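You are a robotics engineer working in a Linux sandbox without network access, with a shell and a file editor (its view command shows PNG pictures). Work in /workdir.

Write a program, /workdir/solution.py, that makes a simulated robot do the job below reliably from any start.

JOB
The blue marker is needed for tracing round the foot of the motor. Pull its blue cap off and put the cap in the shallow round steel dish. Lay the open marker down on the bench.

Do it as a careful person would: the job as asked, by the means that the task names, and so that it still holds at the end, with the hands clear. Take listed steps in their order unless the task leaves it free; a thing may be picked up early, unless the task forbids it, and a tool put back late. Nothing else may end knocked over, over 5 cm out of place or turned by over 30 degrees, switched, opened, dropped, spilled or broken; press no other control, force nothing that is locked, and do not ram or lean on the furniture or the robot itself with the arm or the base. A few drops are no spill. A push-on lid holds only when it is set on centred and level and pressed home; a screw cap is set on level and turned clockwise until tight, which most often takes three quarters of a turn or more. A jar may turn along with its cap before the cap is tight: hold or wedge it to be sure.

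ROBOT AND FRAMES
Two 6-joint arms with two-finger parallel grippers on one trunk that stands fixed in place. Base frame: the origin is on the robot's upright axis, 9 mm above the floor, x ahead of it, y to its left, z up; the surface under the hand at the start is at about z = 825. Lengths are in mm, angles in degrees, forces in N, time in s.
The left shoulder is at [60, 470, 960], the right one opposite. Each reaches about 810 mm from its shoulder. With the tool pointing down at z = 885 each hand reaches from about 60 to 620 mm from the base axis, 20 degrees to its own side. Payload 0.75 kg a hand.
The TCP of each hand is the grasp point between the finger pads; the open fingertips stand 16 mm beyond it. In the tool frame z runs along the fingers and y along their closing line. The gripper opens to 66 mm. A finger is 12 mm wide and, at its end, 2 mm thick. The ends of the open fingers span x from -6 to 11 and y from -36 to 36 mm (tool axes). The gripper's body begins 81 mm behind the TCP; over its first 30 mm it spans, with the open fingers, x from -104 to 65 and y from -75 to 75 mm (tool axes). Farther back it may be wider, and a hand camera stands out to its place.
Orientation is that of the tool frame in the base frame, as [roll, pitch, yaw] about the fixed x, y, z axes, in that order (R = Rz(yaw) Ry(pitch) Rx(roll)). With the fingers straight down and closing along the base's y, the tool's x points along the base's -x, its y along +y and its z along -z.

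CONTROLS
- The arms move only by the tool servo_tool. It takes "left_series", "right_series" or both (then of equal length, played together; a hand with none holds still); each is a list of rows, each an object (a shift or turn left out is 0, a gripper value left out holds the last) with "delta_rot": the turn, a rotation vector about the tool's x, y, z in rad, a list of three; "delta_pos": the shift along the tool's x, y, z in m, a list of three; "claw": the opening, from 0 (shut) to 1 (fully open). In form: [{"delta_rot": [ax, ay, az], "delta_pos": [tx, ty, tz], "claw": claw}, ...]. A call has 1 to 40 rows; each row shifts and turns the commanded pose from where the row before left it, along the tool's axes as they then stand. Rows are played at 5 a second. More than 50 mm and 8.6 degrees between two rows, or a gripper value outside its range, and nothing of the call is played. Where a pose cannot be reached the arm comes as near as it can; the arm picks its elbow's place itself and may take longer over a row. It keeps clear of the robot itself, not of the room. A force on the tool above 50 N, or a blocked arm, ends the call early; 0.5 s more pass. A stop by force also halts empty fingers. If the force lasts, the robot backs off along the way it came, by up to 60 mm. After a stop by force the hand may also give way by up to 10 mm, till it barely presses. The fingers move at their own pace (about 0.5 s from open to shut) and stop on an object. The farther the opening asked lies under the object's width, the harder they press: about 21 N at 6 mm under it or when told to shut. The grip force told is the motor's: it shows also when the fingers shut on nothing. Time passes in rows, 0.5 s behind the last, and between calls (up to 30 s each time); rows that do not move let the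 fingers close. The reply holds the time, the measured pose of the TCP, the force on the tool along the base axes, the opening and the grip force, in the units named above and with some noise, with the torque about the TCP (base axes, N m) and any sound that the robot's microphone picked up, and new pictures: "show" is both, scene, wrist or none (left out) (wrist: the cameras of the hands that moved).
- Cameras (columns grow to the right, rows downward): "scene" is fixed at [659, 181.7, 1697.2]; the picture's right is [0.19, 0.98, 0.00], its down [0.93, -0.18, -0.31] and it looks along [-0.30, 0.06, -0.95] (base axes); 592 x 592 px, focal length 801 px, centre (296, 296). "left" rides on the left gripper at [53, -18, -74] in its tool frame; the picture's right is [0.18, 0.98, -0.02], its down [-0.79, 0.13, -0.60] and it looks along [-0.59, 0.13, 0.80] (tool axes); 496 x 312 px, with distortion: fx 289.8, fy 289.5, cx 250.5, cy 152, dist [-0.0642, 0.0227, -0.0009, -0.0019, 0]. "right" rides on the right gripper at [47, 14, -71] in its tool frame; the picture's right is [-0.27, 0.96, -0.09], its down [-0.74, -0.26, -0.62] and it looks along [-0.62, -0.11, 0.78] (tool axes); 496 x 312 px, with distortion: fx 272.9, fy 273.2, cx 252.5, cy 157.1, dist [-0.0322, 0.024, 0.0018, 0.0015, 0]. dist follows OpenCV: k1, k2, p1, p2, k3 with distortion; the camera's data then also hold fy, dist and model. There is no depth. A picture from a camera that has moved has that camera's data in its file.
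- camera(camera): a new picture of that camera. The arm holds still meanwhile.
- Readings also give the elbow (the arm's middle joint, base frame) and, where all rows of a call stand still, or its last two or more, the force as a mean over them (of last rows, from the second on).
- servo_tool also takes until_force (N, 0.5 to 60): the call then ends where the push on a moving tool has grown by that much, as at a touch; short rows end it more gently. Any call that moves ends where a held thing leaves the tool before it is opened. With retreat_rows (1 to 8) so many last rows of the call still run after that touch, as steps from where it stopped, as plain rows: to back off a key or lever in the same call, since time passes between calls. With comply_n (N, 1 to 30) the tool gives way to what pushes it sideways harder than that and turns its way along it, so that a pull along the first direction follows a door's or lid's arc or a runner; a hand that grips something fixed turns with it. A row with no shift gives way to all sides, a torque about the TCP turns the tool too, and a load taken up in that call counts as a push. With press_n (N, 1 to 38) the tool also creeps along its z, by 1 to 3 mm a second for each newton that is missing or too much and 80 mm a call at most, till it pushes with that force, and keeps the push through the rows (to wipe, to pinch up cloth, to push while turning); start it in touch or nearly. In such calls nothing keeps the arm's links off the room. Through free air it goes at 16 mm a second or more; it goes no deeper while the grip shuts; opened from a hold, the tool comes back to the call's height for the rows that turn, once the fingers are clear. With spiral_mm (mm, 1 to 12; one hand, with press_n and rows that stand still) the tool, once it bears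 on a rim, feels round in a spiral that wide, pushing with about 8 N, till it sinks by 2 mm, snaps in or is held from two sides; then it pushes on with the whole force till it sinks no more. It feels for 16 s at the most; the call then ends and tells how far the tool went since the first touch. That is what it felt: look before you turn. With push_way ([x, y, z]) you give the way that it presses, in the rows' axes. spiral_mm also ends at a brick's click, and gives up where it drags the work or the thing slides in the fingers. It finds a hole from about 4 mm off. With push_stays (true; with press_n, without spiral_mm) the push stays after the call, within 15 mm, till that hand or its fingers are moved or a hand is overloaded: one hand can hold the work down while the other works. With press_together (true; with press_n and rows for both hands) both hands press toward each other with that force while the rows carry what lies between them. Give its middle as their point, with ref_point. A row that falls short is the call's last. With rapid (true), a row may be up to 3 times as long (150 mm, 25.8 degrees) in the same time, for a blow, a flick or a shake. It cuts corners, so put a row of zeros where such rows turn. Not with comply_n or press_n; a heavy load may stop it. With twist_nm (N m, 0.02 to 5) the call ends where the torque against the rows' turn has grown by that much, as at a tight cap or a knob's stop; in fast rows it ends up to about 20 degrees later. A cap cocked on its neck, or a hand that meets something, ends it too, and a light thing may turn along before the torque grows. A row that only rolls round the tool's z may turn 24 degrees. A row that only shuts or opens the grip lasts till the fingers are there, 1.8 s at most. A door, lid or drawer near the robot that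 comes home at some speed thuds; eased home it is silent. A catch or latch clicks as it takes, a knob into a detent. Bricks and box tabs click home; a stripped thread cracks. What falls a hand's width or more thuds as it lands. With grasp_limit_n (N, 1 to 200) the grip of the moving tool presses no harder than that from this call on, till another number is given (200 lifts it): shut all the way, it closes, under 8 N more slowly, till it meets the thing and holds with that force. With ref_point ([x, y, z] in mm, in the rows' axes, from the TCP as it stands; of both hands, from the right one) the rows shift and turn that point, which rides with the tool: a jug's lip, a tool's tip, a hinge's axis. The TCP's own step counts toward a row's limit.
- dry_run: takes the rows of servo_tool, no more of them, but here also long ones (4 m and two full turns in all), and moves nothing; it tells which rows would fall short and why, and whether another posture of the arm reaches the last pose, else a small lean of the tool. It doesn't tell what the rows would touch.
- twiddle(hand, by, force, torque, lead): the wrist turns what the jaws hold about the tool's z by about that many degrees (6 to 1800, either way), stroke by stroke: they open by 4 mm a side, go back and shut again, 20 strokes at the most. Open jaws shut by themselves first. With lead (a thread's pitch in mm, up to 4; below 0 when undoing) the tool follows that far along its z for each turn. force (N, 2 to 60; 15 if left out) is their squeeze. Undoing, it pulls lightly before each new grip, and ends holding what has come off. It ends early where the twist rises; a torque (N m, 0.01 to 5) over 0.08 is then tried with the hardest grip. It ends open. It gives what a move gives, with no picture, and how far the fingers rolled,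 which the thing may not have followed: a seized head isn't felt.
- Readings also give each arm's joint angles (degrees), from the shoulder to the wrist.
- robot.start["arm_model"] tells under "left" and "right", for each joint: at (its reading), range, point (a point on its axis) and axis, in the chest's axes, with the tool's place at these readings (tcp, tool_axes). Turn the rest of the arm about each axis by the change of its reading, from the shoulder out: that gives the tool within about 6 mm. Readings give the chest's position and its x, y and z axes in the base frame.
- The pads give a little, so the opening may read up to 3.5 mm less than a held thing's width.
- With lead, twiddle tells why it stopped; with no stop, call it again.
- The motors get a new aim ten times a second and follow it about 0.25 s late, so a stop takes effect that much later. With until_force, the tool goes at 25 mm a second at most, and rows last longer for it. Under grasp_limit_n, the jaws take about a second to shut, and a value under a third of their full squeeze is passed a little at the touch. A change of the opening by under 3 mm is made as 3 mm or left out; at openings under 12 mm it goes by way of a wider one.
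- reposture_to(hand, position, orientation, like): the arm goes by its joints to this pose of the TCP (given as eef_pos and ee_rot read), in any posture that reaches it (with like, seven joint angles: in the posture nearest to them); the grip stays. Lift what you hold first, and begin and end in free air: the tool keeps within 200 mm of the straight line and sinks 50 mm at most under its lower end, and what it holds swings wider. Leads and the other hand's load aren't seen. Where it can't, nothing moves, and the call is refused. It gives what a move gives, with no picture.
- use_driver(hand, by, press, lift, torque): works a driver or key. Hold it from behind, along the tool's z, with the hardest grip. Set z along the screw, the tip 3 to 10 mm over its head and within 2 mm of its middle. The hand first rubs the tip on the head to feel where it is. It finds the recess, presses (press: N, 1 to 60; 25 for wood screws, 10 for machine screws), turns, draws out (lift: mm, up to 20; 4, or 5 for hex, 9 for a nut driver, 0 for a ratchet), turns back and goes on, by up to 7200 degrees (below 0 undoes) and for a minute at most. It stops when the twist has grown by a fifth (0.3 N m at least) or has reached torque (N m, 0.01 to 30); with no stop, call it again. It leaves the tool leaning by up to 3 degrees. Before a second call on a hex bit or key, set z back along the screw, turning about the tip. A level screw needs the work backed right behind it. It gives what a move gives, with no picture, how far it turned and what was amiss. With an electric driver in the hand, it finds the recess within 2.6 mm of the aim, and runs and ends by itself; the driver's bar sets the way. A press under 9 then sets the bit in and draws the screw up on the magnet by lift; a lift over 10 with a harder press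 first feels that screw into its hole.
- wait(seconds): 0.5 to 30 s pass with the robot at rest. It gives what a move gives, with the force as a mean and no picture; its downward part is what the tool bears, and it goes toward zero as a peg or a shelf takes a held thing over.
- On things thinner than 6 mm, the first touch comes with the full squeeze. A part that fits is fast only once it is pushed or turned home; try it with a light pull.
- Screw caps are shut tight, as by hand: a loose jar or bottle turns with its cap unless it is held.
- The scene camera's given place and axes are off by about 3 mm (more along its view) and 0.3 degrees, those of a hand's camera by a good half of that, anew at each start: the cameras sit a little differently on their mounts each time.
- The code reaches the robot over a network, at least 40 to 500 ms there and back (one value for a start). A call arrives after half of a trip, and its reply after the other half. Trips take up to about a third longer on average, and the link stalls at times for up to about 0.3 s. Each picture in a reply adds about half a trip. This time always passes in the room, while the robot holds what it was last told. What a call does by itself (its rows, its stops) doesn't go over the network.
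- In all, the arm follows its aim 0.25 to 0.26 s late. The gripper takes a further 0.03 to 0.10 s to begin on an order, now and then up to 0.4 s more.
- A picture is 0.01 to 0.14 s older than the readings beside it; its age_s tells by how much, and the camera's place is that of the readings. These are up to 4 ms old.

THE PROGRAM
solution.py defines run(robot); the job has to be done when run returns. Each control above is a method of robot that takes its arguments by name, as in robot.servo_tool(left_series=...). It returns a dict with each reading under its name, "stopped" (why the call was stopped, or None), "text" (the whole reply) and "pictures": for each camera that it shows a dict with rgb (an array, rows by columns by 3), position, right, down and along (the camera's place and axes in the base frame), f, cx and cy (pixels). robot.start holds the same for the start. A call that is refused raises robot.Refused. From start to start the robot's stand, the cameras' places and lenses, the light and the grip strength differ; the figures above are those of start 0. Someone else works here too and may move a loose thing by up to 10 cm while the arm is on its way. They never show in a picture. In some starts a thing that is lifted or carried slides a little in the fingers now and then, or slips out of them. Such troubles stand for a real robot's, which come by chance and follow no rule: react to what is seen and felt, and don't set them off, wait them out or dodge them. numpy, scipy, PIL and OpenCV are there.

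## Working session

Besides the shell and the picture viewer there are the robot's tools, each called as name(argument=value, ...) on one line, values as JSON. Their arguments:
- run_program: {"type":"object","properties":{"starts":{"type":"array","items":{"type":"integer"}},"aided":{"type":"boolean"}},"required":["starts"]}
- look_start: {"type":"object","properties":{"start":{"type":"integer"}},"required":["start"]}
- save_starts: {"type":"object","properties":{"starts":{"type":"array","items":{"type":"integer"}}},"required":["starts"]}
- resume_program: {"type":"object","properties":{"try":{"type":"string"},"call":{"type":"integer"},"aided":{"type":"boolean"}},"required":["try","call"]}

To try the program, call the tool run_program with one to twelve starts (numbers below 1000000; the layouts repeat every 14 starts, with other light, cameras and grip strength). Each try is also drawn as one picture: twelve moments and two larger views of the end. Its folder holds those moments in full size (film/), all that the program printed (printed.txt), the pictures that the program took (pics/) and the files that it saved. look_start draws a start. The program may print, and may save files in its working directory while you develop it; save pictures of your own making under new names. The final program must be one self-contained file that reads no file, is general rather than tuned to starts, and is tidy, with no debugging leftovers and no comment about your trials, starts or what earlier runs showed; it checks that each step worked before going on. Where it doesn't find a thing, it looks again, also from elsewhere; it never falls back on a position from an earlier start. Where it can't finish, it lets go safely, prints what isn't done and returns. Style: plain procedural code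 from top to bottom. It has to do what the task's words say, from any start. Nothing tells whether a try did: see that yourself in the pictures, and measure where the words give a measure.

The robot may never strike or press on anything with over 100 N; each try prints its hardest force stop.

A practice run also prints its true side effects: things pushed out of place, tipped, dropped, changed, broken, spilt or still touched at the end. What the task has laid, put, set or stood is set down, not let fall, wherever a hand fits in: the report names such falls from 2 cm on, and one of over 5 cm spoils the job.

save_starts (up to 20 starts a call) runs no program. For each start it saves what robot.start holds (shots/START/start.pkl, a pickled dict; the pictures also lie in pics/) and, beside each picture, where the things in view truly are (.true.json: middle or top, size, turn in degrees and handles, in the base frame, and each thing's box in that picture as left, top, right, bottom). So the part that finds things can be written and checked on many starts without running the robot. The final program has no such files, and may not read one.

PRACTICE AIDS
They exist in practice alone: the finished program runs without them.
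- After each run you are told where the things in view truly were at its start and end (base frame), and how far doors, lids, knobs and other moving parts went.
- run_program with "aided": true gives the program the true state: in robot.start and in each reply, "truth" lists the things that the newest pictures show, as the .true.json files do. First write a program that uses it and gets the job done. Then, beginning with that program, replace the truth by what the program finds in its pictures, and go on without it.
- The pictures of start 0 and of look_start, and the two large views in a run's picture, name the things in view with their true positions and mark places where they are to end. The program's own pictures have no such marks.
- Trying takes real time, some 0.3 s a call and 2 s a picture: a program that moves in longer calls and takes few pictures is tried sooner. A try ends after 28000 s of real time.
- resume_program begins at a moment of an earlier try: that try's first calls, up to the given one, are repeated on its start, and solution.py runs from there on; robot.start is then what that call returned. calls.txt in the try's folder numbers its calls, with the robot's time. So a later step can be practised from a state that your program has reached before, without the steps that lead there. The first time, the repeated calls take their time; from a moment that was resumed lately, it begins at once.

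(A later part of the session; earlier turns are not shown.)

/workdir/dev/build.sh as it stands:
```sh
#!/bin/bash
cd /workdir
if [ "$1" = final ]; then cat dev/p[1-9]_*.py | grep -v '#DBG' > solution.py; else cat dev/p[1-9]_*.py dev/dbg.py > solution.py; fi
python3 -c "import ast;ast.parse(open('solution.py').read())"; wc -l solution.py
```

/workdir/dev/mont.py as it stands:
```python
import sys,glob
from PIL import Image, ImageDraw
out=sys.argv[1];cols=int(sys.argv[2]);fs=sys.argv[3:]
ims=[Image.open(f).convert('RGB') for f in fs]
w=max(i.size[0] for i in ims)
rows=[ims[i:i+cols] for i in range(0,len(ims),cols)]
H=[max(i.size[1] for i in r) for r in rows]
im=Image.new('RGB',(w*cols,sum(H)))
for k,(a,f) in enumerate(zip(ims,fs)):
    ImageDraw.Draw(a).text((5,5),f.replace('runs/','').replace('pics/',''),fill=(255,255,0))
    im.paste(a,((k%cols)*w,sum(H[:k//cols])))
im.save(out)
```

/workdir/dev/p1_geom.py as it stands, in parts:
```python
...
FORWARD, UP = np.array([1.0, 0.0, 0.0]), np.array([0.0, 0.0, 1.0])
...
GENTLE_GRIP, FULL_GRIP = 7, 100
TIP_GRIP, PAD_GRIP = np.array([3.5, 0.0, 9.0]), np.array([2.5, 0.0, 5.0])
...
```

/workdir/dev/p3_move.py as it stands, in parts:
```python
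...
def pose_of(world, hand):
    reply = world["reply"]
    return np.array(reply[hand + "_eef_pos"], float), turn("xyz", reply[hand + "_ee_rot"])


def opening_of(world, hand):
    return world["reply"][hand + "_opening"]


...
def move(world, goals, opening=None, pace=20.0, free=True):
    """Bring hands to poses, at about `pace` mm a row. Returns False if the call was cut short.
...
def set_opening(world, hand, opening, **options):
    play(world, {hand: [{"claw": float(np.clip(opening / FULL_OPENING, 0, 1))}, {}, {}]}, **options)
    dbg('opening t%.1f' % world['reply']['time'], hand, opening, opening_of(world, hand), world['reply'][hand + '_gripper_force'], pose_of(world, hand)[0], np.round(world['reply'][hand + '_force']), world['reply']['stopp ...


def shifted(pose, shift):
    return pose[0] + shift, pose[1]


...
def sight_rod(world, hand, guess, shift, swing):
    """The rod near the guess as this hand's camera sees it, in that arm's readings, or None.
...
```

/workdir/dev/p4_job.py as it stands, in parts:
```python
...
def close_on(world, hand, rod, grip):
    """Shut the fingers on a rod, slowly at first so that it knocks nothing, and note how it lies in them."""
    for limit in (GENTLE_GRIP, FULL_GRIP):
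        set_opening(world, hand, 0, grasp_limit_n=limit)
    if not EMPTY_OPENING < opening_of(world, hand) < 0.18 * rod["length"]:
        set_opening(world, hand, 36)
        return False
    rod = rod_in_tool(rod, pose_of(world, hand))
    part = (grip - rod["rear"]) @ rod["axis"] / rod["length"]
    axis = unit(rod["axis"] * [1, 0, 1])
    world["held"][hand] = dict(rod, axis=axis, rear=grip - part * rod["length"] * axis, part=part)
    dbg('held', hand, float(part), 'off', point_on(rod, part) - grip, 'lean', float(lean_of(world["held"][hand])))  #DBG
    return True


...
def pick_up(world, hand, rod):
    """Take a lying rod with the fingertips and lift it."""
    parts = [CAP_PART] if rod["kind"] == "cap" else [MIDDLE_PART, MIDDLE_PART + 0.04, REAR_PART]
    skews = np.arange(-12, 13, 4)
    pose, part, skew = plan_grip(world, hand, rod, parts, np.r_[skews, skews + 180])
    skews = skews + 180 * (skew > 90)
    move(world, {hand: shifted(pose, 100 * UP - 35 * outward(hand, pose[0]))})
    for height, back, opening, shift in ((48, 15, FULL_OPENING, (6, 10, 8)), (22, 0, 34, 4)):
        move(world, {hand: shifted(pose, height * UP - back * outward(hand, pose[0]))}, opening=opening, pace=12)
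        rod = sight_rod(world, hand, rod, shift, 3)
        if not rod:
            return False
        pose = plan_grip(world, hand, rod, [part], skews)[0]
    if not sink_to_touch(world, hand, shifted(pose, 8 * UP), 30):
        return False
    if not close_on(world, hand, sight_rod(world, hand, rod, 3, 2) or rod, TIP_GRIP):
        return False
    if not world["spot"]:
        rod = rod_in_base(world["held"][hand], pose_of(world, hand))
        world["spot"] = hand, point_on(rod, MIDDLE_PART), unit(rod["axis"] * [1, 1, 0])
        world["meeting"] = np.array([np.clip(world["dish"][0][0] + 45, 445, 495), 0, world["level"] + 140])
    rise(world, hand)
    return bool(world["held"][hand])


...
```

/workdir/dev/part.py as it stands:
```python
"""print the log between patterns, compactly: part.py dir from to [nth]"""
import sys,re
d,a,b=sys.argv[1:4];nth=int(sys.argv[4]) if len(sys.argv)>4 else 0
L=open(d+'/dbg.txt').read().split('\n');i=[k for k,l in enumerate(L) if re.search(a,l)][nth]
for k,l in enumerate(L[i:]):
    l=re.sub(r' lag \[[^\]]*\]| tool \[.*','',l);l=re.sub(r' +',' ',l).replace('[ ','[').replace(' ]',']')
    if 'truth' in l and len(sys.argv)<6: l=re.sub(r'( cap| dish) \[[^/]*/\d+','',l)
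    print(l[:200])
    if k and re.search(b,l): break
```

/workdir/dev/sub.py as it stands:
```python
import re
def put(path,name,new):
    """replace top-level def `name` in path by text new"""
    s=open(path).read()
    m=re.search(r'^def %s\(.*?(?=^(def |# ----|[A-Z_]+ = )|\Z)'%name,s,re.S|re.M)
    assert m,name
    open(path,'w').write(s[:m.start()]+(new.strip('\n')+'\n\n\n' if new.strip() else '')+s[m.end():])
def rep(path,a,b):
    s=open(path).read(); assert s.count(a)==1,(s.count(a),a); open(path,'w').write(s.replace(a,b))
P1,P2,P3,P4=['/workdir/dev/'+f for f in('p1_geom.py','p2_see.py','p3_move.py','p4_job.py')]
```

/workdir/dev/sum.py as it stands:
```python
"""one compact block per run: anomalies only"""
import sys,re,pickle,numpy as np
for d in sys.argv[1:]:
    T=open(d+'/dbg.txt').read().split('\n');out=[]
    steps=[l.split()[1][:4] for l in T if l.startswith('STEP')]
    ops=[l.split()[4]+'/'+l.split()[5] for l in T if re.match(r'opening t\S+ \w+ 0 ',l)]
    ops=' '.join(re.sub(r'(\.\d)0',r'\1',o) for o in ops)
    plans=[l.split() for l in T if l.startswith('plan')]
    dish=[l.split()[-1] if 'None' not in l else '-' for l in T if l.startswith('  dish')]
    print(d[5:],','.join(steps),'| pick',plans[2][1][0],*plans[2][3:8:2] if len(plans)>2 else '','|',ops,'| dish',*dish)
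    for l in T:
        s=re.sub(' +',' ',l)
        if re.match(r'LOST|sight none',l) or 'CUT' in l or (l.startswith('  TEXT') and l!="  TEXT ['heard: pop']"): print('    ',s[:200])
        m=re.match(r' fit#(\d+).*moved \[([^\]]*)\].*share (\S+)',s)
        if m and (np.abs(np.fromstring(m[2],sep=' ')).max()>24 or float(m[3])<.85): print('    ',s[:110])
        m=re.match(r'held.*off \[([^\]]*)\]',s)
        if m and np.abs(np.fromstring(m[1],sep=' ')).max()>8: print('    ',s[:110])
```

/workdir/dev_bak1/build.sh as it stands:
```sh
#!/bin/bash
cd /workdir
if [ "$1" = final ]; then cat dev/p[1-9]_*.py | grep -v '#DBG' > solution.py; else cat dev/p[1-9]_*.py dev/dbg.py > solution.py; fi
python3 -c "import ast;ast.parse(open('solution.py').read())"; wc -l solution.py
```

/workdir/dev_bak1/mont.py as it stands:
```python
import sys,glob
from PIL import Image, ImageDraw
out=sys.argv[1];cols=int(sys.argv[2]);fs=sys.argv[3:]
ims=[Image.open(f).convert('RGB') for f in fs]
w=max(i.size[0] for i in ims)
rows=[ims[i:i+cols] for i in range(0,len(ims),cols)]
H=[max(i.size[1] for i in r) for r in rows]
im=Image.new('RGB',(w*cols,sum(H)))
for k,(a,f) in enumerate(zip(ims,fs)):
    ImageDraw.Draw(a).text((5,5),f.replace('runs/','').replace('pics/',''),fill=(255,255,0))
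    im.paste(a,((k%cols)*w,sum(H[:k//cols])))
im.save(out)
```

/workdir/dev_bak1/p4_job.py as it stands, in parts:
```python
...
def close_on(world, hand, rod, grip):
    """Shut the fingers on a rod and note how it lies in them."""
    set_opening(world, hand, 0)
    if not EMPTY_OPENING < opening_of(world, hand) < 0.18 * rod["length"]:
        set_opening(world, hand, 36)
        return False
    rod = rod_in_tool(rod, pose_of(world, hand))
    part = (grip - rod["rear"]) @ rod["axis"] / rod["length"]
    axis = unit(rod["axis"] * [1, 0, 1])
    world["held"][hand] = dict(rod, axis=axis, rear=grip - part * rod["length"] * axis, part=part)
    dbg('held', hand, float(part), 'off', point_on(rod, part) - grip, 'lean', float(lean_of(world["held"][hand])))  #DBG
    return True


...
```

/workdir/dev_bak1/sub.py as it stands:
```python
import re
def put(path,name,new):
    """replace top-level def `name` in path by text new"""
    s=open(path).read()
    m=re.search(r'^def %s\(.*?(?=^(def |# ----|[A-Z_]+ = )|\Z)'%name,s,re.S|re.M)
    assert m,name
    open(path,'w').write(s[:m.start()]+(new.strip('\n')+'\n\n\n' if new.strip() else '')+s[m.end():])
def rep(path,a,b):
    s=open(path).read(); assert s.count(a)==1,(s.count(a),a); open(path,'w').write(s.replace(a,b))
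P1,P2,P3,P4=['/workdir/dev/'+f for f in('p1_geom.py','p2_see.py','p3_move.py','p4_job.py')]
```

run_program(starts=[111,110,112,114,116,120], aided=true)

```text
start 111: the program ran to its end; ended at 142 s after 85 calls; force stops 0; side effects: none; picture: runs/014_start111/film.png
truly, at the start (base frame, mm): blue marker middle [600.0, 54.0, 804.0], turned 105.0 degrees; steel parts dish middle [406.0, 20.0, 832.0], turned -80.0 degrees; yellow pliers middle [582.0, 123.0, 803.0], turned -145.0 degrees; thin drill bit middle [557.0, 301.0, 815.0], turned 95.0 degrees; pliers handle middle [581.0, 97.0, 803.0], turned to 0.0 degrees (shut 0.0, open 32.0); wide-head screw middle [544.0, 334.0, 816.0], turned 147.0 degrees; spray can cap middle [669.0, 124.0, 905.0], turned -164.0 degrees; cutting oil can middle [669.0, 124.0, 849.0], turned -164.0 degrees; slim screw middle [610.0, 349.0, 815.0], turned -159.0 degrees; measuring jug middle [659.0, -265.0, 865.0], turned 153.0 degrees; marker cap middle [647.0, 66.0, 804.0], turned 105.0 degrees; short screw middle [544.0, 433.0, 816.0], turned -43.0 degrees; drill battery middle [694.0, 249.0, 848.0], turned -138.0 degrees
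truly, at the end (base frame, mm): blue marker middle [608.0, 43.0, 804.0], turned -76.0 degrees; short screw middle [544.0, 433.0, 816.0], turned -43.0 degrees; wide-head screw middle [544.0, 334.0, 816.0], turned 147.0 degrees; thin drill bit middle [557.0, 301.0, 815.0], turned 95.0 degrees; slim screw middle [610.0, 349.0, 815.0], turned -159.0 degrees; marker cap middle [405.0, 28.0, 833.0], turned 36.0 degrees; measuring jug middle [659.0, -265.0, 865.0], turned 153.0 degrees; steel parts dish middle [406.0, 20.0, 832.0], turned -80.0 degrees
truly, parts that move: pliers handle turns from 0 (shut) to 32 (open) degrees: 0 at the start, 0 to 0 on the way, 0 at the end; drill battery release key turns from 0 (shut) to 12 (open) degrees: -0 at the start, -0 to -0 on the way, -0 at the end; spray button slides from 0 (shut) to 3 (open) mm: -0 at the start, -0 to -0 on the way, -0 at the end; drill trigger slides from 0 (shut) to 7 (open) mm: -0 at the start, -0 to -0 on the way, -0 at the end; drill torque collar turns from 0 (shut) to 300 (open) degrees: 120 at the start, 120 to 120 on the way, 120 at the end
Done.

start 110: the program ran to its end; ended at 153 s after 85 calls; force stops 0; side effects: none; picture: runs/014_start110/film.png
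truly, at the start (base frame, mm): blue marker middle [616.0, 41.0, 790.0], turned 105.0 degrees; steel parts dish middle [423.0, 15.0, 819.0], turned -82.0 degrees; yellow pliers middle [598.0, 109.0, 789.0], turned -145.0 degrees; thin drill bit middle [572.0, 288.0, 801.0], turned 95.0 degrees; pliers handle middle [597.0, 85.0, 789.0], turned to 0.0 degrees (shut 0.0, open 32.0); wide-head screw middle [559.0, 320.0, 803.0], turned 147.0 degrees; spray can cap middle [712.0, 102.0, 892.0], turned -148.0 degrees; spray button middle [712.0, 102.0, 897.0], slid to -0.0 (shut 0.0, open 3.0); slim screw middle [625.0, 336.0, 801.0], turned -159.0 degrees; marker cap middle [663.0, 53.0, 790.0], turned 105.0 degrees; cutting oil can middle [712.0, 102.0, 835.0], turned -148.0 degrees; drill battery middle [710.0, 237.0, 835.0], turned -138.0 degrees
truly, at the end (base frame, mm): blue marker middle [626.0, 46.0, 790.0], turned 97.0 degrees; thin drill bit middle [572.0, 288.0, 801.0], turned 95.0 degrees; marker cap middle [421.0, 20.0, 820.0], turned 36.0 degrees
truly, parts that move: pliers handle turns from 0 (shut) to 32 (open) degrees: 0 at the start, 0 to 0 on the way, 0 at the end; spray button slides from 0 (shut) to 3 (open) mm: -0 at the start, -0 to -0 on the way, -0 at the end; drill trigger slides from 0 (shut) to 8 (open) mm: -0 at the start, -0 to -0 on the way, -0 at the end; drill torque collar turns from 0 (shut) to 300 (open) degrees: 120 at the start, 120 to 120 on the way, 120 at the end; drill chuck turns from 0 (shut) to 1440 (open) degrees: 1172.4 at the start, 1172.4 to 1172.4 on the way, 1172.4 at the end; drill battery release key turns from 0 (shut) to 12 (open) degrees: -0 at the start, -0 to -0 on the way, -0 at the end
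Done.

start 112: the program ran to its end; ended at 170 s after 89 calls; force stops 0; side effects: none; picture: runs/014_start112/film.png
truly, at the start (base frame, mm): blue marker middle [593.0, 347.0, 815.0], turned 96.0 degrees; steel parts dish middle [385.0, 389.0, 844.0], turned -99.0 degrees; yellow pliers middle [586.0, 421.0, 814.0], turned -155.0 degrees; pliers handle middle [581.0, 395.0, 814.0], turned to 0.0 degrees (shut 0.0, open 32.0); spray can cap middle [675.0, 407.0, 920.0], turned -174.0 degrees; spray button middle [675.0, 407.0, 925.0], slid to -0.0 (shut 0.0, open 3.0); marker cap middle [643.0, 352.0, 815.0], turned 96.0 degrees; cutting oil can middle [675.0, 407.0, 861.0], turned -174.0 degrees; measuring jug middle [665.0, 30.0, 877.0], turned 154.0 degrees
truly, at the end (base frame, mm): blue marker middle [601.0, 353.0, 815.0], turned 98.0 degrees; marker cap middle [383.0, 394.0, 845.0], turned 76.0 degrees; steel parts dish middle [386.0, 389.0, 844.0], turned -99.0 degrees; yellow pliers middle [586.0, 421.0, 814.0], turned -155.0 degrees; pliers handle middle [581.0, 395.0, 814.0], turned to 0.0 degrees (shut 0.0, open 32.0); vice screw bar middle [622.0, -344.0, 852.0], turned to 0.0 degrees (shut 0.0, open 200.0); vice jaw middle [626.0, -272.0, 875.0], slid to -0.0 (shut 0.0, open 78.0); spray can cap middle [675.0, 407.0, 920.0], turned -174.0 degrees; spray button middle [675.0, 407.0, 925.0], slid to -0.0 (shut 0.0, open 3.0); cutting oil can middle [675.0, 407.0, 861.0], turned -174.0 degrees
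truly, parts that move: pliers handle turns from 0 (shut) to 32 (open) degrees: 0 at the start, 0 to 0 on the way, 0 at the end; spray button slides from 0 (shut) to 3 (open) mm: -0 at the start, -0 to -0 on the way, -0 at the end; vice screw bar turns from 0 (shut) to 200 (open) degrees: 0 at the start, 0 to 0 on the way, 0 at the end; vice jaw slides from 0 (shut) to 78 (open) mm: -0 at the start, -0 to -0 on the way, -0 at the end; drill chuck turns from 0 (shut) to 1440 (open) degrees: 1172.4 at the start, 1172.4 to 1172.4 on the way, 1172.4 at the end; drill direction switch slides from -4 (shut) to 4 (open) mm: 3.9 at the start, 3.9 to 3.9 on the way, 3.9 at the end
Done.

start 114: the program ran to its end; ended at 175 s after 87 calls; force stops 0; side effects: none; picture: runs/014_start114/film.png
truly, at the start (base frame, mm): blue marker middle [620.0, -40.0, 790.0], turned 106.0 degrees; steel parts dish middle [433.0, -61.0, 819.0], turned -73.0 degrees; wide-head screw middle [559.0, 240.0, 803.0], turned 148.0 degrees; thin drill bit middle [573.0, 207.0, 801.0], turned 95.0 degrees; pliers handle middle [600.0, 4.0, 789.0], turned to 0.0 degrees (shut 0.0, open 32.0); yellow pliers middle [601.0, 29.0, 789.0], turned -144.0 degrees; short screw middle [557.0, 339.0, 802.0], turned -42.0 degrees; slim screw middle [625.0, 256.0, 802.0], turned -158.0 degrees; measuring jug middle [723.0, -292.0, 854.0], turned 120.0 degrees; marker cap middle [666.0, -27.0, 790.0], turned 106.0 degrees; spray can cap middle [715.0, 51.0, 892.0], turned -145.0 degrees; spray button middle [715.0, 51.0, 897.0], slid to -0.0 (shut 0.0, open 3.0); grey motor lead middle [670.0, 356.0, 905.0]; drill battery middle [711.0, 158.0, 835.0], turned -137.0 degrees
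truly, at the end (base frame, mm): blue marker middle [630.0, -41.0, 790.0], turned 119.0 degrees; wide-head screw middle [559.0, 240.0, 803.0], turned 148.0 degrees; marker cap middle [431.0, -73.0, 820.0], turned 138.0 degrees; thin drill bit middle [573.0, 207.0, 801.0], turned 95.0 degrees; steel parts dish middle [436.0, -63.0, 819.0], turned -72.0 degrees
truly, parts that move: pliers handle turns from 0 (shut) to 32 (open) degrees: 0 at the start, 0 to 0 on the way, 0 at the end; spray button slides from 0 (shut) to 3 (open) mm: -0 at the start, -0 to -0 on the way, -0 at the end; drill battery release key turns from 0 (shut) to 12 (open) degrees: -0 at the start, -0 to -0 on the way, -0 at the end; drill trigger slides from 0 (shut) to 8 (open) mm: -0 at the start, -0 to -0 on the way, -0 at the end; motor fan turns from 0 (shut) to 360 (open) degrees: -0 at the start, -0 to -0 on the way, -0 at the end; drill chuck turns from 0 (shut) to 1440 (open) degrees: 1172.4 at the start, 1172.4 to 1172.4 on the way, 1172.4 at the end
Done.

start 116: the program ran to its end; ended at 184 s after 86 calls; force stops 0; side effects: none; picture: runs/014_start116/film.png
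truly, at the start (base frame, mm): blue marker middle [754.0, 368.0, 900.0], turned 102.0 degrees; steel parts dish middle [528.0, 384.0, 932.0], turned -71.0 degrees; yellow pliers middle [737.0, 446.0, 899.0], turned -148.0 degrees; pliers handle middle [735.0, 418.0, 899.0], turned to 0.0 degrees (shut 0.0, open 32.0); thin drill bit middle [720.0, 647.0, 912.0], turned 92.0 degrees
truly, at the end (base frame, mm): blue marker middle [763.0, 369.0, 900.0], turned 102.0 degrees; marker cap middle [529.0, 388.0, 933.0], turned 75.0 degrees; steel parts dish middle [531.0, 383.0, 932.0], turned -71.0 degrees
truly, parts that move: pliers handle turns from 0 (shut) to 32 (open) degrees: 0 at the start, 0 to 0 on the way, 0 at the end; drill battery release key turns from 0 (shut) to 12 (open) degrees: -0 at the start, -0 to -0 on the way, -0 at the end; spray button slides from 0 (shut) to 3 (open) mm: -0 at the start, -0 to -0 on the way, -0 at the end; drill trigger slides from 0 (shut) to 8 (open) mm: -0 at the start, -0 to -0 on the way, -0 at the end; drill direction switch slides from -4 (shut) to 4 (open) mm: 4.2 at the start, 4.2 to 4.2 on the way, 4.2 at the end; vice jaw slides from 0 (shut) to 84 (open) mm: -0 at the start, -0 to -0 on the way, -0 at the end
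Done.

start 120: the program ran to its end; ended at 133 s after 65 calls; force stops 0; side effects: none; picture: runs/014_start120/film.png
truly, at the start (base frame, mm): blue marker middle [600.0, -6.0, 801.0], turned 98.0 degrees; steel parts dish middle [399.0, 21.0, 829.0], turned -93.0 degrees; thin drill bit middle [585.0, 244.0, 811.0], turned 88.0 degrees; yellow pliers middle [590.0, 65.0, 800.0], turned -152.0 degrees; wide-head screw middle [576.0, 277.0, 813.0], turned 141.0 degrees; pliers handle middle [586.0, 40.0, 800.0], turned to 0.0 degrees (shut 0.0, open 32.0); slim screw middle [642.0, 285.0, 812.0], turned -166.0 degrees; short screw middle [586.0, 375.0, 813.0], turned -49.0 degrees; marker cap middle [647.0, 1.0, 801.0], turned 98.0 degrees; spray can cap middle [713.0, 52.0, 902.0], turned 131.0 degrees; drill battery middle [715.0, 177.0, 845.0], turned -145.0 degrees; cutting oil can middle [713.0, 52.0, 846.0], turned 131.0 degrees; measuring jug middle [596.0, -253.0, 858.0], turned 165.0 degrees; taped splice middle [640.0, 424.0, 851.0], turned 147.0 degrees; cordless drill middle [801.0, 236.0, 840.0], turned -145.0 degrees
truly, at the end (base frame, mm): blue marker middle [612.0, -4.0, 801.0], turned 109.0 degrees; measuring jug middle [596.0, -253.0, 858.0], turned 165.0 degrees; marker cap middle [399.0, 21.0, 830.0], turned -149.0 degrees; steel parts dish middle [398.0, 22.0, 829.0], turned -93.0 degrees
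truly, parts that move: pliers handle turns from 0 (shut) to 32 (open) degrees: 0 at the start, 0 to 0 on the way, 0 at the end; spray button slides from 0 (shut) to 3 (open) mm: -0 at the start, -0 to -0 on the way, -0 at the end; drill battery release key turns from 0 (shut) to 12 (open) degrees: -0 at the start, -0 to -0 on the way, -0 at the end; drill direction switch slides from -4 (shut) to 4 (open) mm: 3.7 at the start, 3.7 to 3.7 on the way, 3.7 at the end
Done.
```

```bash
cd /workdir && python3 dev/sum.py runs/014_*; for d in runs/014_*; do echo $d $(python3 dev/part.py $d '^plan' 'loose' -1 | grep -B4 -A3 '^opening' | grep truth | sed 's/truth rker//'); done
```

```text
014_start110 pull,putt,layi | pick l 42 15 12 | 15.9/5.4 14.3/20.1 12.3/6.1 12.0/18.7 12.7/5.9 12.5/18.3 13.8/5.7 13.3/20.0 | dish 0.95 0.95 - 0.94
      fit#62 l barrel [502.5 -29. 918.4] moved [ 13.7 -25.9 -8.4] head -7.5 dip -1.5 share 0.99 tool [-51.9 -4.7 12
014_start111 pull,putt,layi | pick l 32 12 4 | 15.1/4.4 14.0/25.2 12.0/9.1 12.0/26.9 12.6/4.7 12.3/26.3 14.0/7.0 13.4/26.7 | dish 0.91 0.92 0.58 0.94
     held left 0.54 off [6.1 6.7 9.5] lean 30.64
014_start112 pull,putt,layi | pick l 32 0 0 | 14.8/5.7 13.9/28.8 13.6/7.3 13.3/32.1 13.3/7.4 13.3/32.2 14.5/7.7 13.9/29.7 | dish 0.83 0.84 0.59 0.84
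      fit#32 l marker [449.7 -24.5 942.9] moved [ 3.5 -24.5 -5.3] head -2.9 dip -1.5 share 1.00 tool [-37.9 -7. 116
      fit#62 l barrel [477.8 -30.7 946.5] moved [ 10.6 -27.6 -1.7] head -10.7 dip -2.3 share 0.98 tool [-48.2 -13.9
014_start114 pull,putt,layi | pick r 40 3 12 | 14.9/5.0 14.2/28.4 10.6/13.0 10.4/30.3 12.8/5.7 12.8/30.5 14.0/8.1 13.3/32.4 | dish 0.94 0.94 0.53 0.95
014_start116 pull,putt,layi | pick l 40 3 4 | 16.9/8.4 15.6/29.2 15.6/8.2 15.1/33.2 16.6/7.0 16.1/30.6 15.6/6.9 15.1/33.4 | dish 0.76 0.73 - 0.72
014_start120 pull,putt,layi | pick r 40 9 12 | 14.6/6.5 14.1/23.6 14.7/6.5 14.2/22.6 | dish 0.83 0.83 0.53 0.83
runs/014_start110 [625 46 799] 100/81 [626 46 790] 97/90 [626 46 790] 97/90
runs/014_start111 [607 52 813] 102/87 [609 42 804] -77/90 [608 43 804] -76/90
runs/014_start112 [601 347 821] 95/91 [601 353 815] 98/90 [601 353 815] 98/90
runs/014_start114 [628 -38 797] 120/84 [631 -41 790] 118/90 [630 -41 790] 119/90
runs/014_start116 [762 368 907] 101/85 [763 369 900] 102/90 [763 369 900] 102/90
runs/014_start120 [613 -5 801] 109/90 [612 -4 801] 109/90
```

```bash
cd /workdir && python3 dev/part.py runs/014_start111 '^plan' '^held' 2; python3 dev/part.py runs/014_start114 '^.array' '^held' 0; ls runs/014_start114/fit* runs/014_start111/fit* | tr '\n' ' ' | sed 's/runs.014_//g'
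```

```text
plan left lean 32 roll 12 skew 4 part 0.53 cost 9 room 15 over 0.3
#12 t18 l [608.8 56.6 818.7] err [0.4 -0.3 1.2] F [-21 21 5] op 34.20 
#13 t20 l [608.8 56.6 812.6] err [1.1 -2. 7.6] F [-8 7 7] op 34.20 
#14 t22 l [608.8 56.6 806.4] err [1.6 -3.1 13.7] F [-6 2 12] op 35.00 
#15 t23 l [610.4 53.5 821.3] err [0. 0.4 -0.] F [-14 13 -2] op 33.90 
 fit#16 l marker [607.5 54.4 800.5] moved [0.1 0.4 -0.9] head 15.0 dip 1.6 share 1.00
 truth rker [601 50 806] 104/90
opening t25.6 left 0 15.10 4.40 [610.7 53.5 822.4] [-15. 14. 1.] None
 truth rker [601 50 806] 103/90
opening t26.8 left 0 14.00 25.20 [610.7 53.5 822.4] [10. -10. 0.] None
held left 0.54 off [6.1 6.7 9.5] lean 30.64
[array([-41, 14, 115, -118, 27, 46]), array([41, 34, 92, 135, 24, -70])]
 fit#23 l marker [501.3 -13.2 933.7] moved [4.9 -17.3 3.6] head 12.4 dip 0.2 share 1.00
#24 t46 l [449.6 8.5 947.9] err [0.4 -0.5 -1.] F [-11 12 4] op 50.00 
 fit#25 l marker [500.8 -10.7 933.] moved [-0.6 2.5 -0.7] head 11.9 dip 0.3 share 0.99
#26 t49 l [454.9 -15.3 935.] err [0.6 0. -1.4] F [-11 16 3] op 49.90 
 fit#27 l marker [501.6 -10.4 932.4] moved [0.8 0.3 -0.6] head 10.8 dip -0.9 share 0.93
 truth rker [491 -1 934] 100/90
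opening t54.0 left 0 10.60 13.00 [454.8 -16.7 933.2] [-12. 11. 5.] None
opening t55.5 left 0 10.40 30.30 [454.8 -16.7 933.2] [-11. 12. 4.] None
held left 0.11 off [-0.6 -1. -2.9] lean 11.48
start111/fit004.png start111/fit006.png start111/fit009.png start111/fit011.png start111/fit016.png start111/fit022.png start111/fit024.png start111/fit026.png start111/fit032.png start111/fit034.png start111/fit036.png start111/fit059.png start111/fit061.png start111/fit063.png start111/fit065.png start114/fit004.png start114/fit006.png start114/fit009.png start114/fit011.png start114/fit017.png start114/fit023.png start114/fit025.png start114/fit027.png start114/fit033.png start114/fit035.png start114/fit037.png start114/fit061.png start114/fit063.png start114/fit065.png start114/fit067.png 
```

```bash
cd /workdir && python3 dev/mont.py view/a.png 2 runs/014_start111/fit016.png runs/014_start111/fit022.png runs/014_start114/fit027.png runs/014_start114/fit033.png
```

```text
(no output)
```

View /workdir/view/a.png

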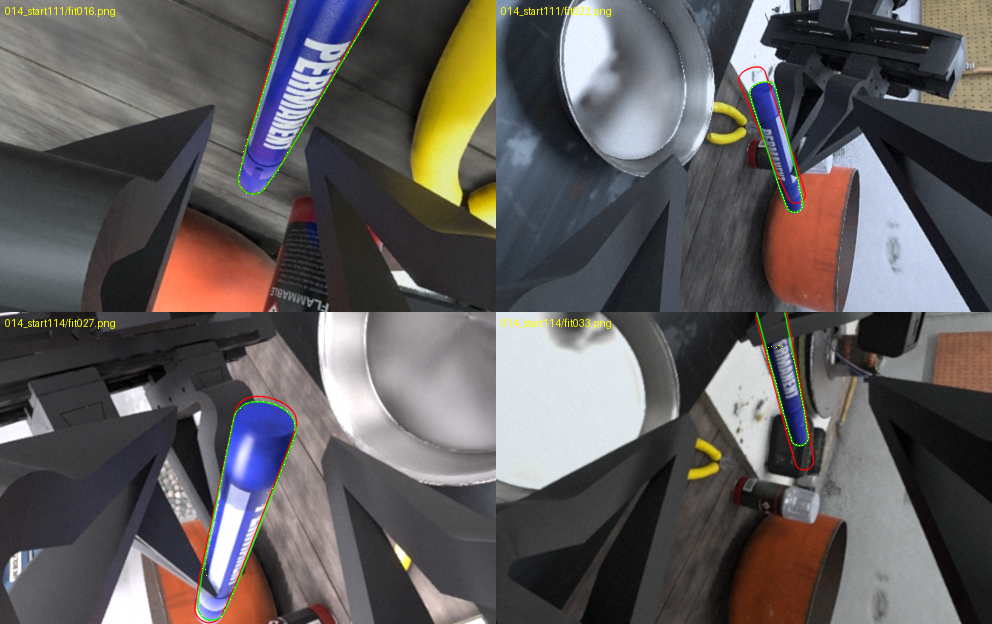

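```bash
cd /workdir/dev && python3 - <<'E'
from sub import *
rep(P4,'''    for limit in (GENTLE_GRIP, FULL_GRIP):
        set_opening(world, hand, 0, grasp_limit_n=limit)
''','''    set_opening(world, hand, 0, grasp_limit_n=FULL_GRIP)
''')
rep(P4,'"""Shut the fingers on a rod, slowly at first so that it knocks nothing, and note how it lies in them."""','"""Shut the fingers on a rod and note how it lies in them."""')
rep(P4,'''    if not close_on(world, hand, sight_rod(world, hand, rod, 3, 2) or rod, TIP_GRIP):
''','''    rod = sight_rod(world, hand, rod, 3, 2) or rod
    set_opening(world, hand, 0, grasp_limit_n=GENTLE_GRIP)
    move(world, {hand: shifted(pose_of(world, hand), -8 * UP)}, opening=opening_of(world, hand) + 5, free=False)
    if not close_on(world, hand, rod, TIP_GRIP):
''')
rep(P4,'"""Take a lying rod with the fingertips and lift it."""','''"""Take a lying rod with the fingertips and lift it.

    A slow, light pinch first draws it into line; then the fingers settle on the bench and grip.
    """''')
E
cd ..; bash dev/build.sh
```

```text
989 solution.py
```

run_program(starts=[125,124,127,129,131,132,135,137])

```text
start 125: the program ran to its end; ended at 151 s after 82 calls; force stops 0; side effects: none; picture: runs/015_start125/film.png
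truly, at the start (base frame, mm): blue marker middle [600.0, 54.0, 804.0], turned 105.0 degrees; steel parts dish middle [406.0, 20.0, 832.0], turned -80.0 degrees; thin drill bit middle [557.0, 301.0, 815.0], turned 95.0 degrees; wide-head screw middle [544.0, 334.0, 816.0], turned 147.0 degrees; yellow pliers middle [582.0, 123.0, 803.0], turned -145.0 degrees; pliers handle middle [581.0, 97.0, 803.0], turned to 0.0 degrees (shut 0.0, open 32.0); measuring jug middle [659.0, -265.0, 865.0], turned 153.0 degrees; spray can cap middle [669.0, 124.0, 905.0], turned -164.0 degrees; spray button middle [669.0, 124.0, 911.0], slid to -0.0 (shut 0.0, open 3.0); slim screw middle [610.0, 349.0, 815.0], turned -159.0 degrees; marker cap middle [647.0, 66.0, 804.0], turned 105.0 degrees; cutting oil can middle [669.0, 124.0, 849.0], turned -164.0 degrees; drill battery middle [694.0, 249.0, 848.0], turned -138.0 degrees; grey motor lead middle [656.0, 448.0, 919.0]; blue motor lead middle [678.0, 462.0, 922.0]
truly, at the end (base frame, mm): blue marker middle [603.0, 44.0, 804.0], turned -83.0 degrees; wide-head screw middle [544.0, 334.0, 816.0], turned 147.0 degrees; thin drill bit middle [557.0, 301.0, 815.0], turned 95.0 degrees; slim screw middle [610.0, 349.0, 815.0], turned -159.0 degrees; marker cap middle [406.0, 25.0, 833.0], turned 35.0 degrees; measuring jug middle [659.0, -265.0, 865.0], turned 153.0 degrees; steel parts dish middle [406.0, 20.0, 832.0], turned -80.0 degrees
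truly, parts that move: pliers handle turns from 0 (shut) to 32 (open) degrees: 0 at the start, 0 to 0 on the way, 0 at the end; spray button slides from 0 (shut) to 3 (open) mm: -0 at the start, -0 to -0 on the way, -0 at the end; drill trigger slides from 0 (shut) to 7 (open) mm: -0 at the start, -0 to -0 on the way, -0 at the end; drill chuck turns from 0 (shut) to 1440 (open) degrees: 1172.4 at the start, 1172.4 to 1172.4 on the way, 1172.4 at the end; drill battery release key turns from 0 (shut) to 12 (open) degrees: -0 at the start, -0 to -0 on the way, -0 at the end
Done.

start 124: the program ran to its end; ended at 163 s after 85 calls; force stops 0; side effects: none; picture: runs/015_start124/film.png
truly, at the start (base frame, mm): blue marker middle [616.0, 41.0, 790.0], turned 105.0 degrees; steel parts dish middle [423.0, 15.0, 819.0], turned -82.0 degrees; thin drill bit middle [572.0, 288.0, 801.0], turned 95.0 degrees; wide-head screw middle [559.0, 320.0, 803.0], turned 147.0 degrees; yellow pliers middle [598.0, 109.0, 789.0], turned -145.0 degrees; pliers handle middle [597.0, 85.0, 789.0], turned to 0.0 degrees (shut 0.0, open 32.0); slim screw middle [625.0, 336.0, 801.0], turned -159.0 degrees; spray can cap middle [712.0, 102.0, 892.0], turned -148.0 degrees; spray button middle [712.0, 102.0, 897.0], slid to -0.0 (shut 0.0, open 3.0)
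truly, at the end (base frame, mm): blue marker middle [634.0, 39.0, 790.0], turned 98.0 degrees; wide-head screw middle [559.0, 320.0, 803.0], turned 147.0 degrees; thin drill bit middle [572.0, 288.0, 801.0], turned 95.0 degrees; slim screw middle [625.0, 336.0, 801.0], turned -159.0 degrees
truly, parts that move: pliers handle turns from 0 (shut) to 32 (open) degrees: 0 at the start, 0 to 0 on the way, 0 at the end; spray button slides from 0 (shut) to 3 (open) mm: -0 at the start, -0 to -0 on the way, -0 at the end; drill trigger slides from 0 (shut) to 8 (open) mm: -0 at the start, -0 to -0 on the way, -0 at the end; drill direction switch slides from -4 (shut) to 4 (open) mm: 3.8 at the start, 3.8 to 3.8 on the way, 3.8 at the end; drill torque collar turns from 0 (shut) to 300 (open) degrees: 120 at the start, 120 to 120 on the way, 120 at the end; drill battery release key turns from 0 (shut) to 12 (open) degrees: -0 at the start, -0 to -0 on the way, -0 at the end
Done.

start 127: the program ran to its end; ended at 175 s after 85 calls; force stops 0; side effects: none; picture: runs/015_start127/film.png
truly, at the start (base frame, mm): blue marker middle [561.0, 17.0, 800.0], turned 97.0 degrees; steel parts dish middle [365.0, 5.0, 829.0], turned -109.0 degrees; yellow pliers middle [552.0, 88.0, 799.0], turned -153.0 degrees; pliers handle middle [548.0, 63.0, 799.0], turned to 0.0 degrees (shut 0.0, open 32.0); thin drill bit middle [552.0, 267.0, 811.0], turned 87.0 degrees; wide-head screw middle [543.0, 301.0, 812.0], turned 139.0 degrees; spray can cap middle [638.0, 77.0, 901.0], turned -172.0 degrees; spray button middle [638.0, 77.0, 906.0], slid to -0.0 (shut 0.0, open 3.0); cutting oil can middle [638.0, 77.0, 845.0], turned -172.0 degrees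; measuring jug middle [570.0, -312.0, 864.0], turned 127.0 degrees; marker cap middle [608.0, 23.0, 800.0], turned 97.0 degrees; slim screw middle [610.0, 307.0, 811.0], turned -167.0 degrees; drill battery middle [680.0, 197.0, 844.0], turned -146.0 degrees; drill battery release key middle [718.0, 158.0, 844.0], turned to -0.0 degrees (shut 0.0, open 12.0); grey motor lead middle [669.0, 398.0, 915.0]
truly, at the end (base frame, mm): blue marker middle [567.0, 9.0, 800.0], turned 92.0 degrees; measuring jug middle [570.0, -312.0, 864.0], turned 127.0 degrees; thin drill bit middle [552.0, 267.0, 811.0], turned 87.0 degrees; vice jaw middle [608.0, -577.0, 858.0], slid to -0.0 (shut 0.0, open 75.0); marker cap middle [362.0, 7.0, 830.0], turned 31.0 degrees; steel parts dish middle [365.0, 5.0, 829.0], turned -109.0 degrees
truly, parts that move: pliers handle turns from 0 (shut) to 32 (open) degrees: 0 at the start, 0 to 0 on the way, 0 at the end; spray button slides from 0 (shut) to 3 (open) mm: -0 at the start, -0 to -0 on the way, -0 at the end; drill battery release key turns from 0 (shut) to 12 (open) degrees: -0 at the start, -0 to -0 on the way, -0 at the end; vice jaw slides from 0 (shut) to 75 (open) mm: -0 at the start, -0 to -0 on the way, -0 at the end; drill trigger slides from 0 (shut) to 7 (open) mm: -0 at the start, -0 to -0 on the way, -0 at the end; drill direction switch slides from -4 (shut) to 4 (open) mm: 3.7 at the start, 3.7 to 3.7 on the way, 3.7 at the end; drill torque collar turns from 0 (shut) to 300 (open) degrees: 120 at the start, 120 to 120 on the way, 120 at the end
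Done.

start 129: the program ran to its end; ended at 142 s after 79 calls; force stops 0; side effects: none; picture: runs/015_start129/film.png
truly, at the start (base frame, mm): blue marker middle [685.0, 273.0, 919.0], turned 105.0 degrees; steel parts dish middle [470.0, 248.0, 954.0], turned -99.0 degrees; thin drill bit middle [635.0, 556.0, 931.0], turned 95.0 degrees; wide-head screw middle [620.0, 593.0, 934.0], turned 147.0 degrees; yellow pliers middle [664.0, 352.0, 918.0], turned -145.0 degrees; pliers handle middle [663.0, 323.0, 918.0], turned to 0.0 degrees (shut 0.0, open 32.0); slim screw middle [695.0, 611.0, 932.0], turned -159.0 degrees; spray can cap middle [784.0, 351.0, 1035.0], turned 178.0 degrees; spray button middle [784.0, 351.0, 1041.0], slid to -0.0 (shut 0.0, open 3.0); drill battery middle [792.0, 497.0, 970.0], turned -138.0 degrees; marker cap middle [738.0, 287.0, 919.0], turned 105.0 degrees
truly, at the end (base frame, mm): blue marker middle [683.0, 276.0, 919.0], turned 109.0 degrees; marker cap middle [466.0, 240.0, 955.0], turned 62.0 degrees; steel parts dish middle [470.0, 248.0, 954.0], turned -99.0 degrees; yellow pliers middle [664.0, 352.0, 918.0], turned -145.0 degrees; thin drill bit middle [635.0, 556.0, 931.0], turned 95.0 degrees; wide-head screw middle [620.0, 593.0, 934.0], turned 147.0 degrees; pliers handle middle [663.0, 323.0, 918.0], turned to 0.0 degrees (shut 0.0, open 32.0)
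truly, parts that move: pliers handle turns from 0 (shut) to 32 (open) degrees: 0 at the start, 0 to 0 on the way, 0 at the end; spray button slides from 0 (shut) to 3 (open) mm: -0 at the start, -0 to -0 on the way, -0 at the end; drill torque collar turns from 0 (shut) to 300 (open) degrees: 120 at the start, 120 to 120 on the way, 120 at the end; vice jaw slides from 0 (shut) to 86 (open) mm: 0 at the start, 0 to 0 on the way, 0 at the end
Done.

start 131: the program ran to its end; ended at 153 s after 80 calls; force stops 0; side effects: none; picture: runs/015_start131/film.png
truly, at the start (base frame, mm): blue marker middle [624.0, -44.0, 791.0], turned 95.0 degrees; steel parts dish middle [427.0, -36.0, 819.0], turned -107.0 degrees; measuring jug middle [590.0, -324.0, 848.0], turned 164.0 degrees; pliers handle middle [613.0, 3.0, 790.0], turned to 0.0 degrees (shut 0.0, open 32.0); yellow pliers middle [619.0, 28.0, 790.0], turned -156.0 degrees; marker cap middle [672.0, -40.0, 791.0], turned 95.0 degrees; thin drill bit middle [626.0, 208.0, 802.0], turned 84.0 degrees; wide-head screw middle [619.0, 242.0, 804.0], turned 137.0 degrees; spray can cap middle [726.0, 21.0, 893.0], turned -166.0 degrees; spray button middle [726.0, 21.0, 898.0], slid to -0.0 (shut 0.0, open 3.0); cutting oil can middle [726.0, 21.0, 836.0], turned -166.0 degrees; slim screw middle [686.0, 245.0, 803.0], turned -170.0 degrees; short screw middle [636.0, 340.0, 803.0], turned -53.0 degrees
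truly, at the end (base frame, mm): blue marker middle [626.0, -42.0, 791.0], turned 108.0 degrees; measuring jug middle [590.0, -324.0, 848.0], turned 164.0 degrees; wide-head screw middle [619.0, 242.0, 804.0], turned 137.0 degrees; marker cap middle [425.0, -33.0, 821.0], turned 141.0 degrees; steel parts dish middle [427.0, -36.0, 819.0], turned -107.0 degrees; thin drill bit middle [626.0, 208.0, 802.0], turned 84.0 degrees
truly, parts that move: pliers handle turns from 0 (shut) to 32 (open) degrees: 0 at the start, 0 to 0 on the way, 0 at the end; spray button slides from 0 (shut) to 3 (open) mm: -0 at the start, -0 to -0 on the way, -0 at the end; drill battery release key turns from 0 (shut) to 12 (open) degrees: -0 at the start, -0 to -0 on the way, -0 at the end; drill trigger slides from 0 (shut) to 8 (open) mm: -0 at the start, -0 to -0 on the way, -0 at the end
Done.

start 132: the program ran to its end; ended at 136 s after 85 calls; force stops 0; side effects: none; picture: runs/015_start132/film.png
truly, at the start (base frame, mm): blue marker middle [635.0, 132.0, 902.0], turned 104.0 degrees; steel parts dish middle [411.0, 131.0, 936.0], turned -84.0 degrees; measuring jug middle [671.0, -168.0, 970.0], turned 170.0 degrees; yellow pliers middle [616.0, 210.0, 901.0], turned -147.0 degrees; pliers handle middle [615.0, 182.0, 901.0], turned to 0.0 degrees (shut 0.0, open 32.0); thin drill bit middle [593.0, 411.0, 914.0], turned 93.0 degrees
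truly, at the end (base frame, mm): blue marker middle [639.0, 135.0, 902.0], turned 98.0 degrees; marker cap middle [410.0, 138.0, 937.0], turned 45.0 degrees; steel parts dish middle [411.0, 131.0, 936.0], turned -84.0 degrees; wide-head screw middle [579.0, 447.0, 916.0], turned 146.0 degrees; thin drill bit middle [593.0, 411.0, 914.0], turned 93.0 degrees; slim screw middle [653.0, 463.0, 915.0], turned -161.0 degrees; yellow pliers middle [616.0, 210.0, 901.0], turned -147.0 degrees
truly, parts that move: pliers handle turns from 0 (shut) to 32 (open) degrees: 0 at the start, 0 to 0 on the way, 0 at the end; spray button slides from 0 (shut) to 3 (open) mm: -0 at the start, -0 to -0 on the way, -0 at the end; drill torque collar turns from 0 (shut) to 300 (open) degrees: 120 at the start, 120 to 120 on the way, 120 at the end; drill chuck turns from 0 (shut) to 1440 (open) degrees: 1172.4 at the start, 1172.4 to 1172.4 on the way, 1172.4 at the end; drill battery release key turns from 0 (shut) to 12 (open) degrees: -0 at the start, -0 to -0 on the way, -0 at the end
Done.

start 135: the program ran to its end; ended at 136 s after 81 calls; force stops 0; side effects: none; picture: runs/015_start135/film.png
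truly, at the start (base frame, mm): blue marker middle [752.0, -392.0, 896.0], turned 100.0 degrees; steel parts dish middle [539.0, -397.0, 928.0], turned -101.0 degrees; motor cord middle [737.0, 412.0, 915.0]; yellow pliers middle [738.0, -313.0, 894.0], turned -150.0 degrees; pliers handle middle [734.0, -340.0, 894.0], turned to 0.0 degrees (shut 0.0, open 32.0); motor plug middle [707.0, 743.0, 925.0], turned -81.0 degrees
truly, at the end (base frame, mm): blue marker middle [758.0, -391.0, 896.0], turned 100.0 degrees; marker cap middle [530.0, -391.0, 930.0], turned 101.0 degrees; steel parts dish middle [539.0, -392.0, 928.0], turned -102.0 degrees
truly, parts that move: pliers handle turns from 0 (shut) to 32 (open) degrees: 0 at the start, 0 to 0 on the way, 0 at the end; spray button slides from 0 (shut) to 3 (open) mm: -0 at the start, -0 to -0 on the way, -0 at the end; drill trigger slides from 0 (shut) to 8 (open) mm: -0 at the start, -0 to -0 on the way, -0 at the end; drill direction switch slides from -4 (shut) to 4 (open) mm: 4.2 at the start, 4.2 to 4.2 on the way, 4.2 at the end; drill torque collar turns from 0 (shut) to 300 (open) degrees: 120 at the start, 120 to 120 on the way, 120 at the end; drill chuck turns from 0 (shut) to 1440 (open) degrees: 1172.4 at the start, 1172.4 to 1172.4 on the way, 1172.4 at the end; motor fan turns from 0 (shut) to 360 (open) degrees: 0 at the start, 0 to 0 on the way, 0 at the end; black turntable top turns from 0 (shut) to 360 (open) degrees: -0 at the start, -0 to -0 on the way, -0 at the end
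Done.

start 137: the program ran to its end; ended at 144 s after 81 calls; force stops 0; side effects: none; picture: runs/015_start137/film.png
truly, at the start (base frame, mm): blue marker middle [635.0, 185.0, 911.0], turned 99.0 degrees; steel parts dish middle [407.0, 202.0, 943.0], turned -104.0 degrees; yellow pliers middle [622.0, 266.0, 910.0], turned -151.0 degrees; pliers handle middle [618.0, 237.0, 910.0], turned to 0.0 degrees (shut 0.0, open 32.0); thin drill bit middle [614.0, 470.0, 924.0], turned 89.0 degrees; wide-head screw middle [602.0, 508.0, 926.0], turned 141.0 degrees; spray can cap middle [729.0, 259.0, 1027.0], turned -156.0 degrees
truly, at the end (base frame, mm): blue marker middle [640.0, 190.0, 911.0], turned 97.0 degrees; marker cap middle [396.0, 206.0, 945.0], turned 50.0 degrees; steel parts dish middle [407.0, 202.0, 943.0], turned -104.0 degrees; yellow pliers middle [622.0, 266.0, 910.0], turned -151.0 degrees; pliers handle middle [618.0, 237.0, 910.0], turned to 0.0 degrees (shut 0.0, open 32.0)
truly, parts that move: pliers handle turns from 0 (shut) to 32 (open) degrees: 0 at the start, 0 to 0 on the way, 0 at the end; spray button slides from 0 (shut) to 3 (open) mm: -0 at the start, -0 to -0 on the way, -0 at the end; drill torque collar turns from 0 (shut) to 300 (open) degrees: 120 at the start, 120 to 120 on the way, 120 at the end; drill chuck turns from 0 (shut) to 1440 (open) degrees: 1172.4 at the start, 1172.4 to 1172.4 on the way, 1172.4 at the end; vice jaw slides from 0 (shut) to 85 (open) mm: -0 at the start, -0 to -0 on the way, -0 at the end
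Done.
```

```bash
cd /workdir && python3 dev/sum.py runs/015_*; python3 dev/part.py runs/015_start125 '^plan' '^held' 2; python3 dev/mont.py view/a.png 4 runs/015_start*/film/11*; python3 -c "
from PIL import Image
im=Image.open('/workdir/view/a.png');print(im.size);im.resize((im.width*6//10,im.height*6//10)).save('/workdir/view/a.png')"
```

```text
015_start124 pull,putt,layi | pick l 42 15 12 | 15.8/7.3 14.2/33.5 12.0/33.1 12.4/33.1 13.8/32.5 | dish 0.82 0.77 - 0.78
      fit#32 l marker [474.6 -25.2 919.1] moved [ 4. -25.2 -5.7] head 1.1 dip 0.4 share 1.00 tool [-37.1 -3.3 119. 
      fit#60 l barrel [500.3 -34. 916.4] moved [ 9.5 -31. -8.3] head -8.6 dip -1.7 share 0.99 tool [-48.1 -8.9 127.
015_start125 pull,putt,layi | pick l 30 12 8 | 15.1/5.0 13.7/29.9 12.2/30.0 13.7/30.1 13.7/29.9 | dish 0.87 0.88 - 0.89
015_start127 pull,putt,layi | pick l 32 6 8 | 14.0/7.6 13.3/32.0 11.7/31.9 12.1/32.2 12.5/31.5 | dish 0.90 0.90 0.61 0.89
015_start129 pull,putt,layi | pick l 32 0 0 | 16.2/8.2 15.5/33.1 14.1/32.7 14.3/32.8 15.3/33.2 | dish 0.80 0.76 - 0.74
015_start131 pull,putt,layi | pick r 38 9 12 | 14.9/5.1 13.7/27.3 11.3/27.3 12.0/26.8 13.2/27.0 | dish 0.82 0.83 0.77 0.84
     held right 0.60 off [ 4.7 -8.4 2.8] lean 40.51
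015_start132 pull,putt,layi | pick l 34 3 8 | 16.7/4.6 15.5/32.9 15.0/32.7 16.0/32.8 15.1/33.4 | dish 0.76 0.69 - 0.77
015_start135 pull,putt,layi | pick r 38 0 0 | 16.2/6.0 15.5/25.1 13.2/24.9 15.3/25.3 15.3/25.4 | dish 0.81 0.82 0.60 0.80
015_start137 pull,putt,layi | pick l 30 0 0 | 16.1/8.4 15.3/32.9 14.3/33.1 14.3/33.5 15.1/33.2 | dish 0.79 0.81 - 0.80
     held left 0.52 off [ 7. 6.5 12.3] lean 30.01
plan left lean 30 roll 12 skew 8 part 0.53 cost 9 room 16 over 0.1
#12 t21 l [610.3 56.3 821.3] err [-0.4 0.7 -0.9] F [1 0 7] op 34.00 
#13 t23 l [610.3 56.3 815.2] err [1.7 -2.3 5.2] F [-22 20 6] op 34.20 
#14 t24 l [610.3 56.3 809.] err [1.8 -2.7 10.9] F [12 -14 15] op 34.40 
#15 t26 l [612.1 53.6 821.1] err [-0.7 0.7 -0.9] F [19 -18 2] op 34.00 
 fit#16 l marker [608.9 53.7 804.7] moved [0.3 0.2 0.7] head 15.5 dip 0.8 share 1.00
opening t29.0 left 0 15.10 5.00 [611.6 54.6 820.2] [8. -7. -0.] None
#18 t31 l [611.6 54.6 812.2] err [0.4 -0.9 6.5] F [-1 -2 13] op 20.60 
opening t32.1 left 0 13.70 29.90 [613.2 53.5 818.4] [-19. 19. 9.] None
held left 0.55 off [2.4 4.4 2.7] lean 30.38
(2560, 800)
```

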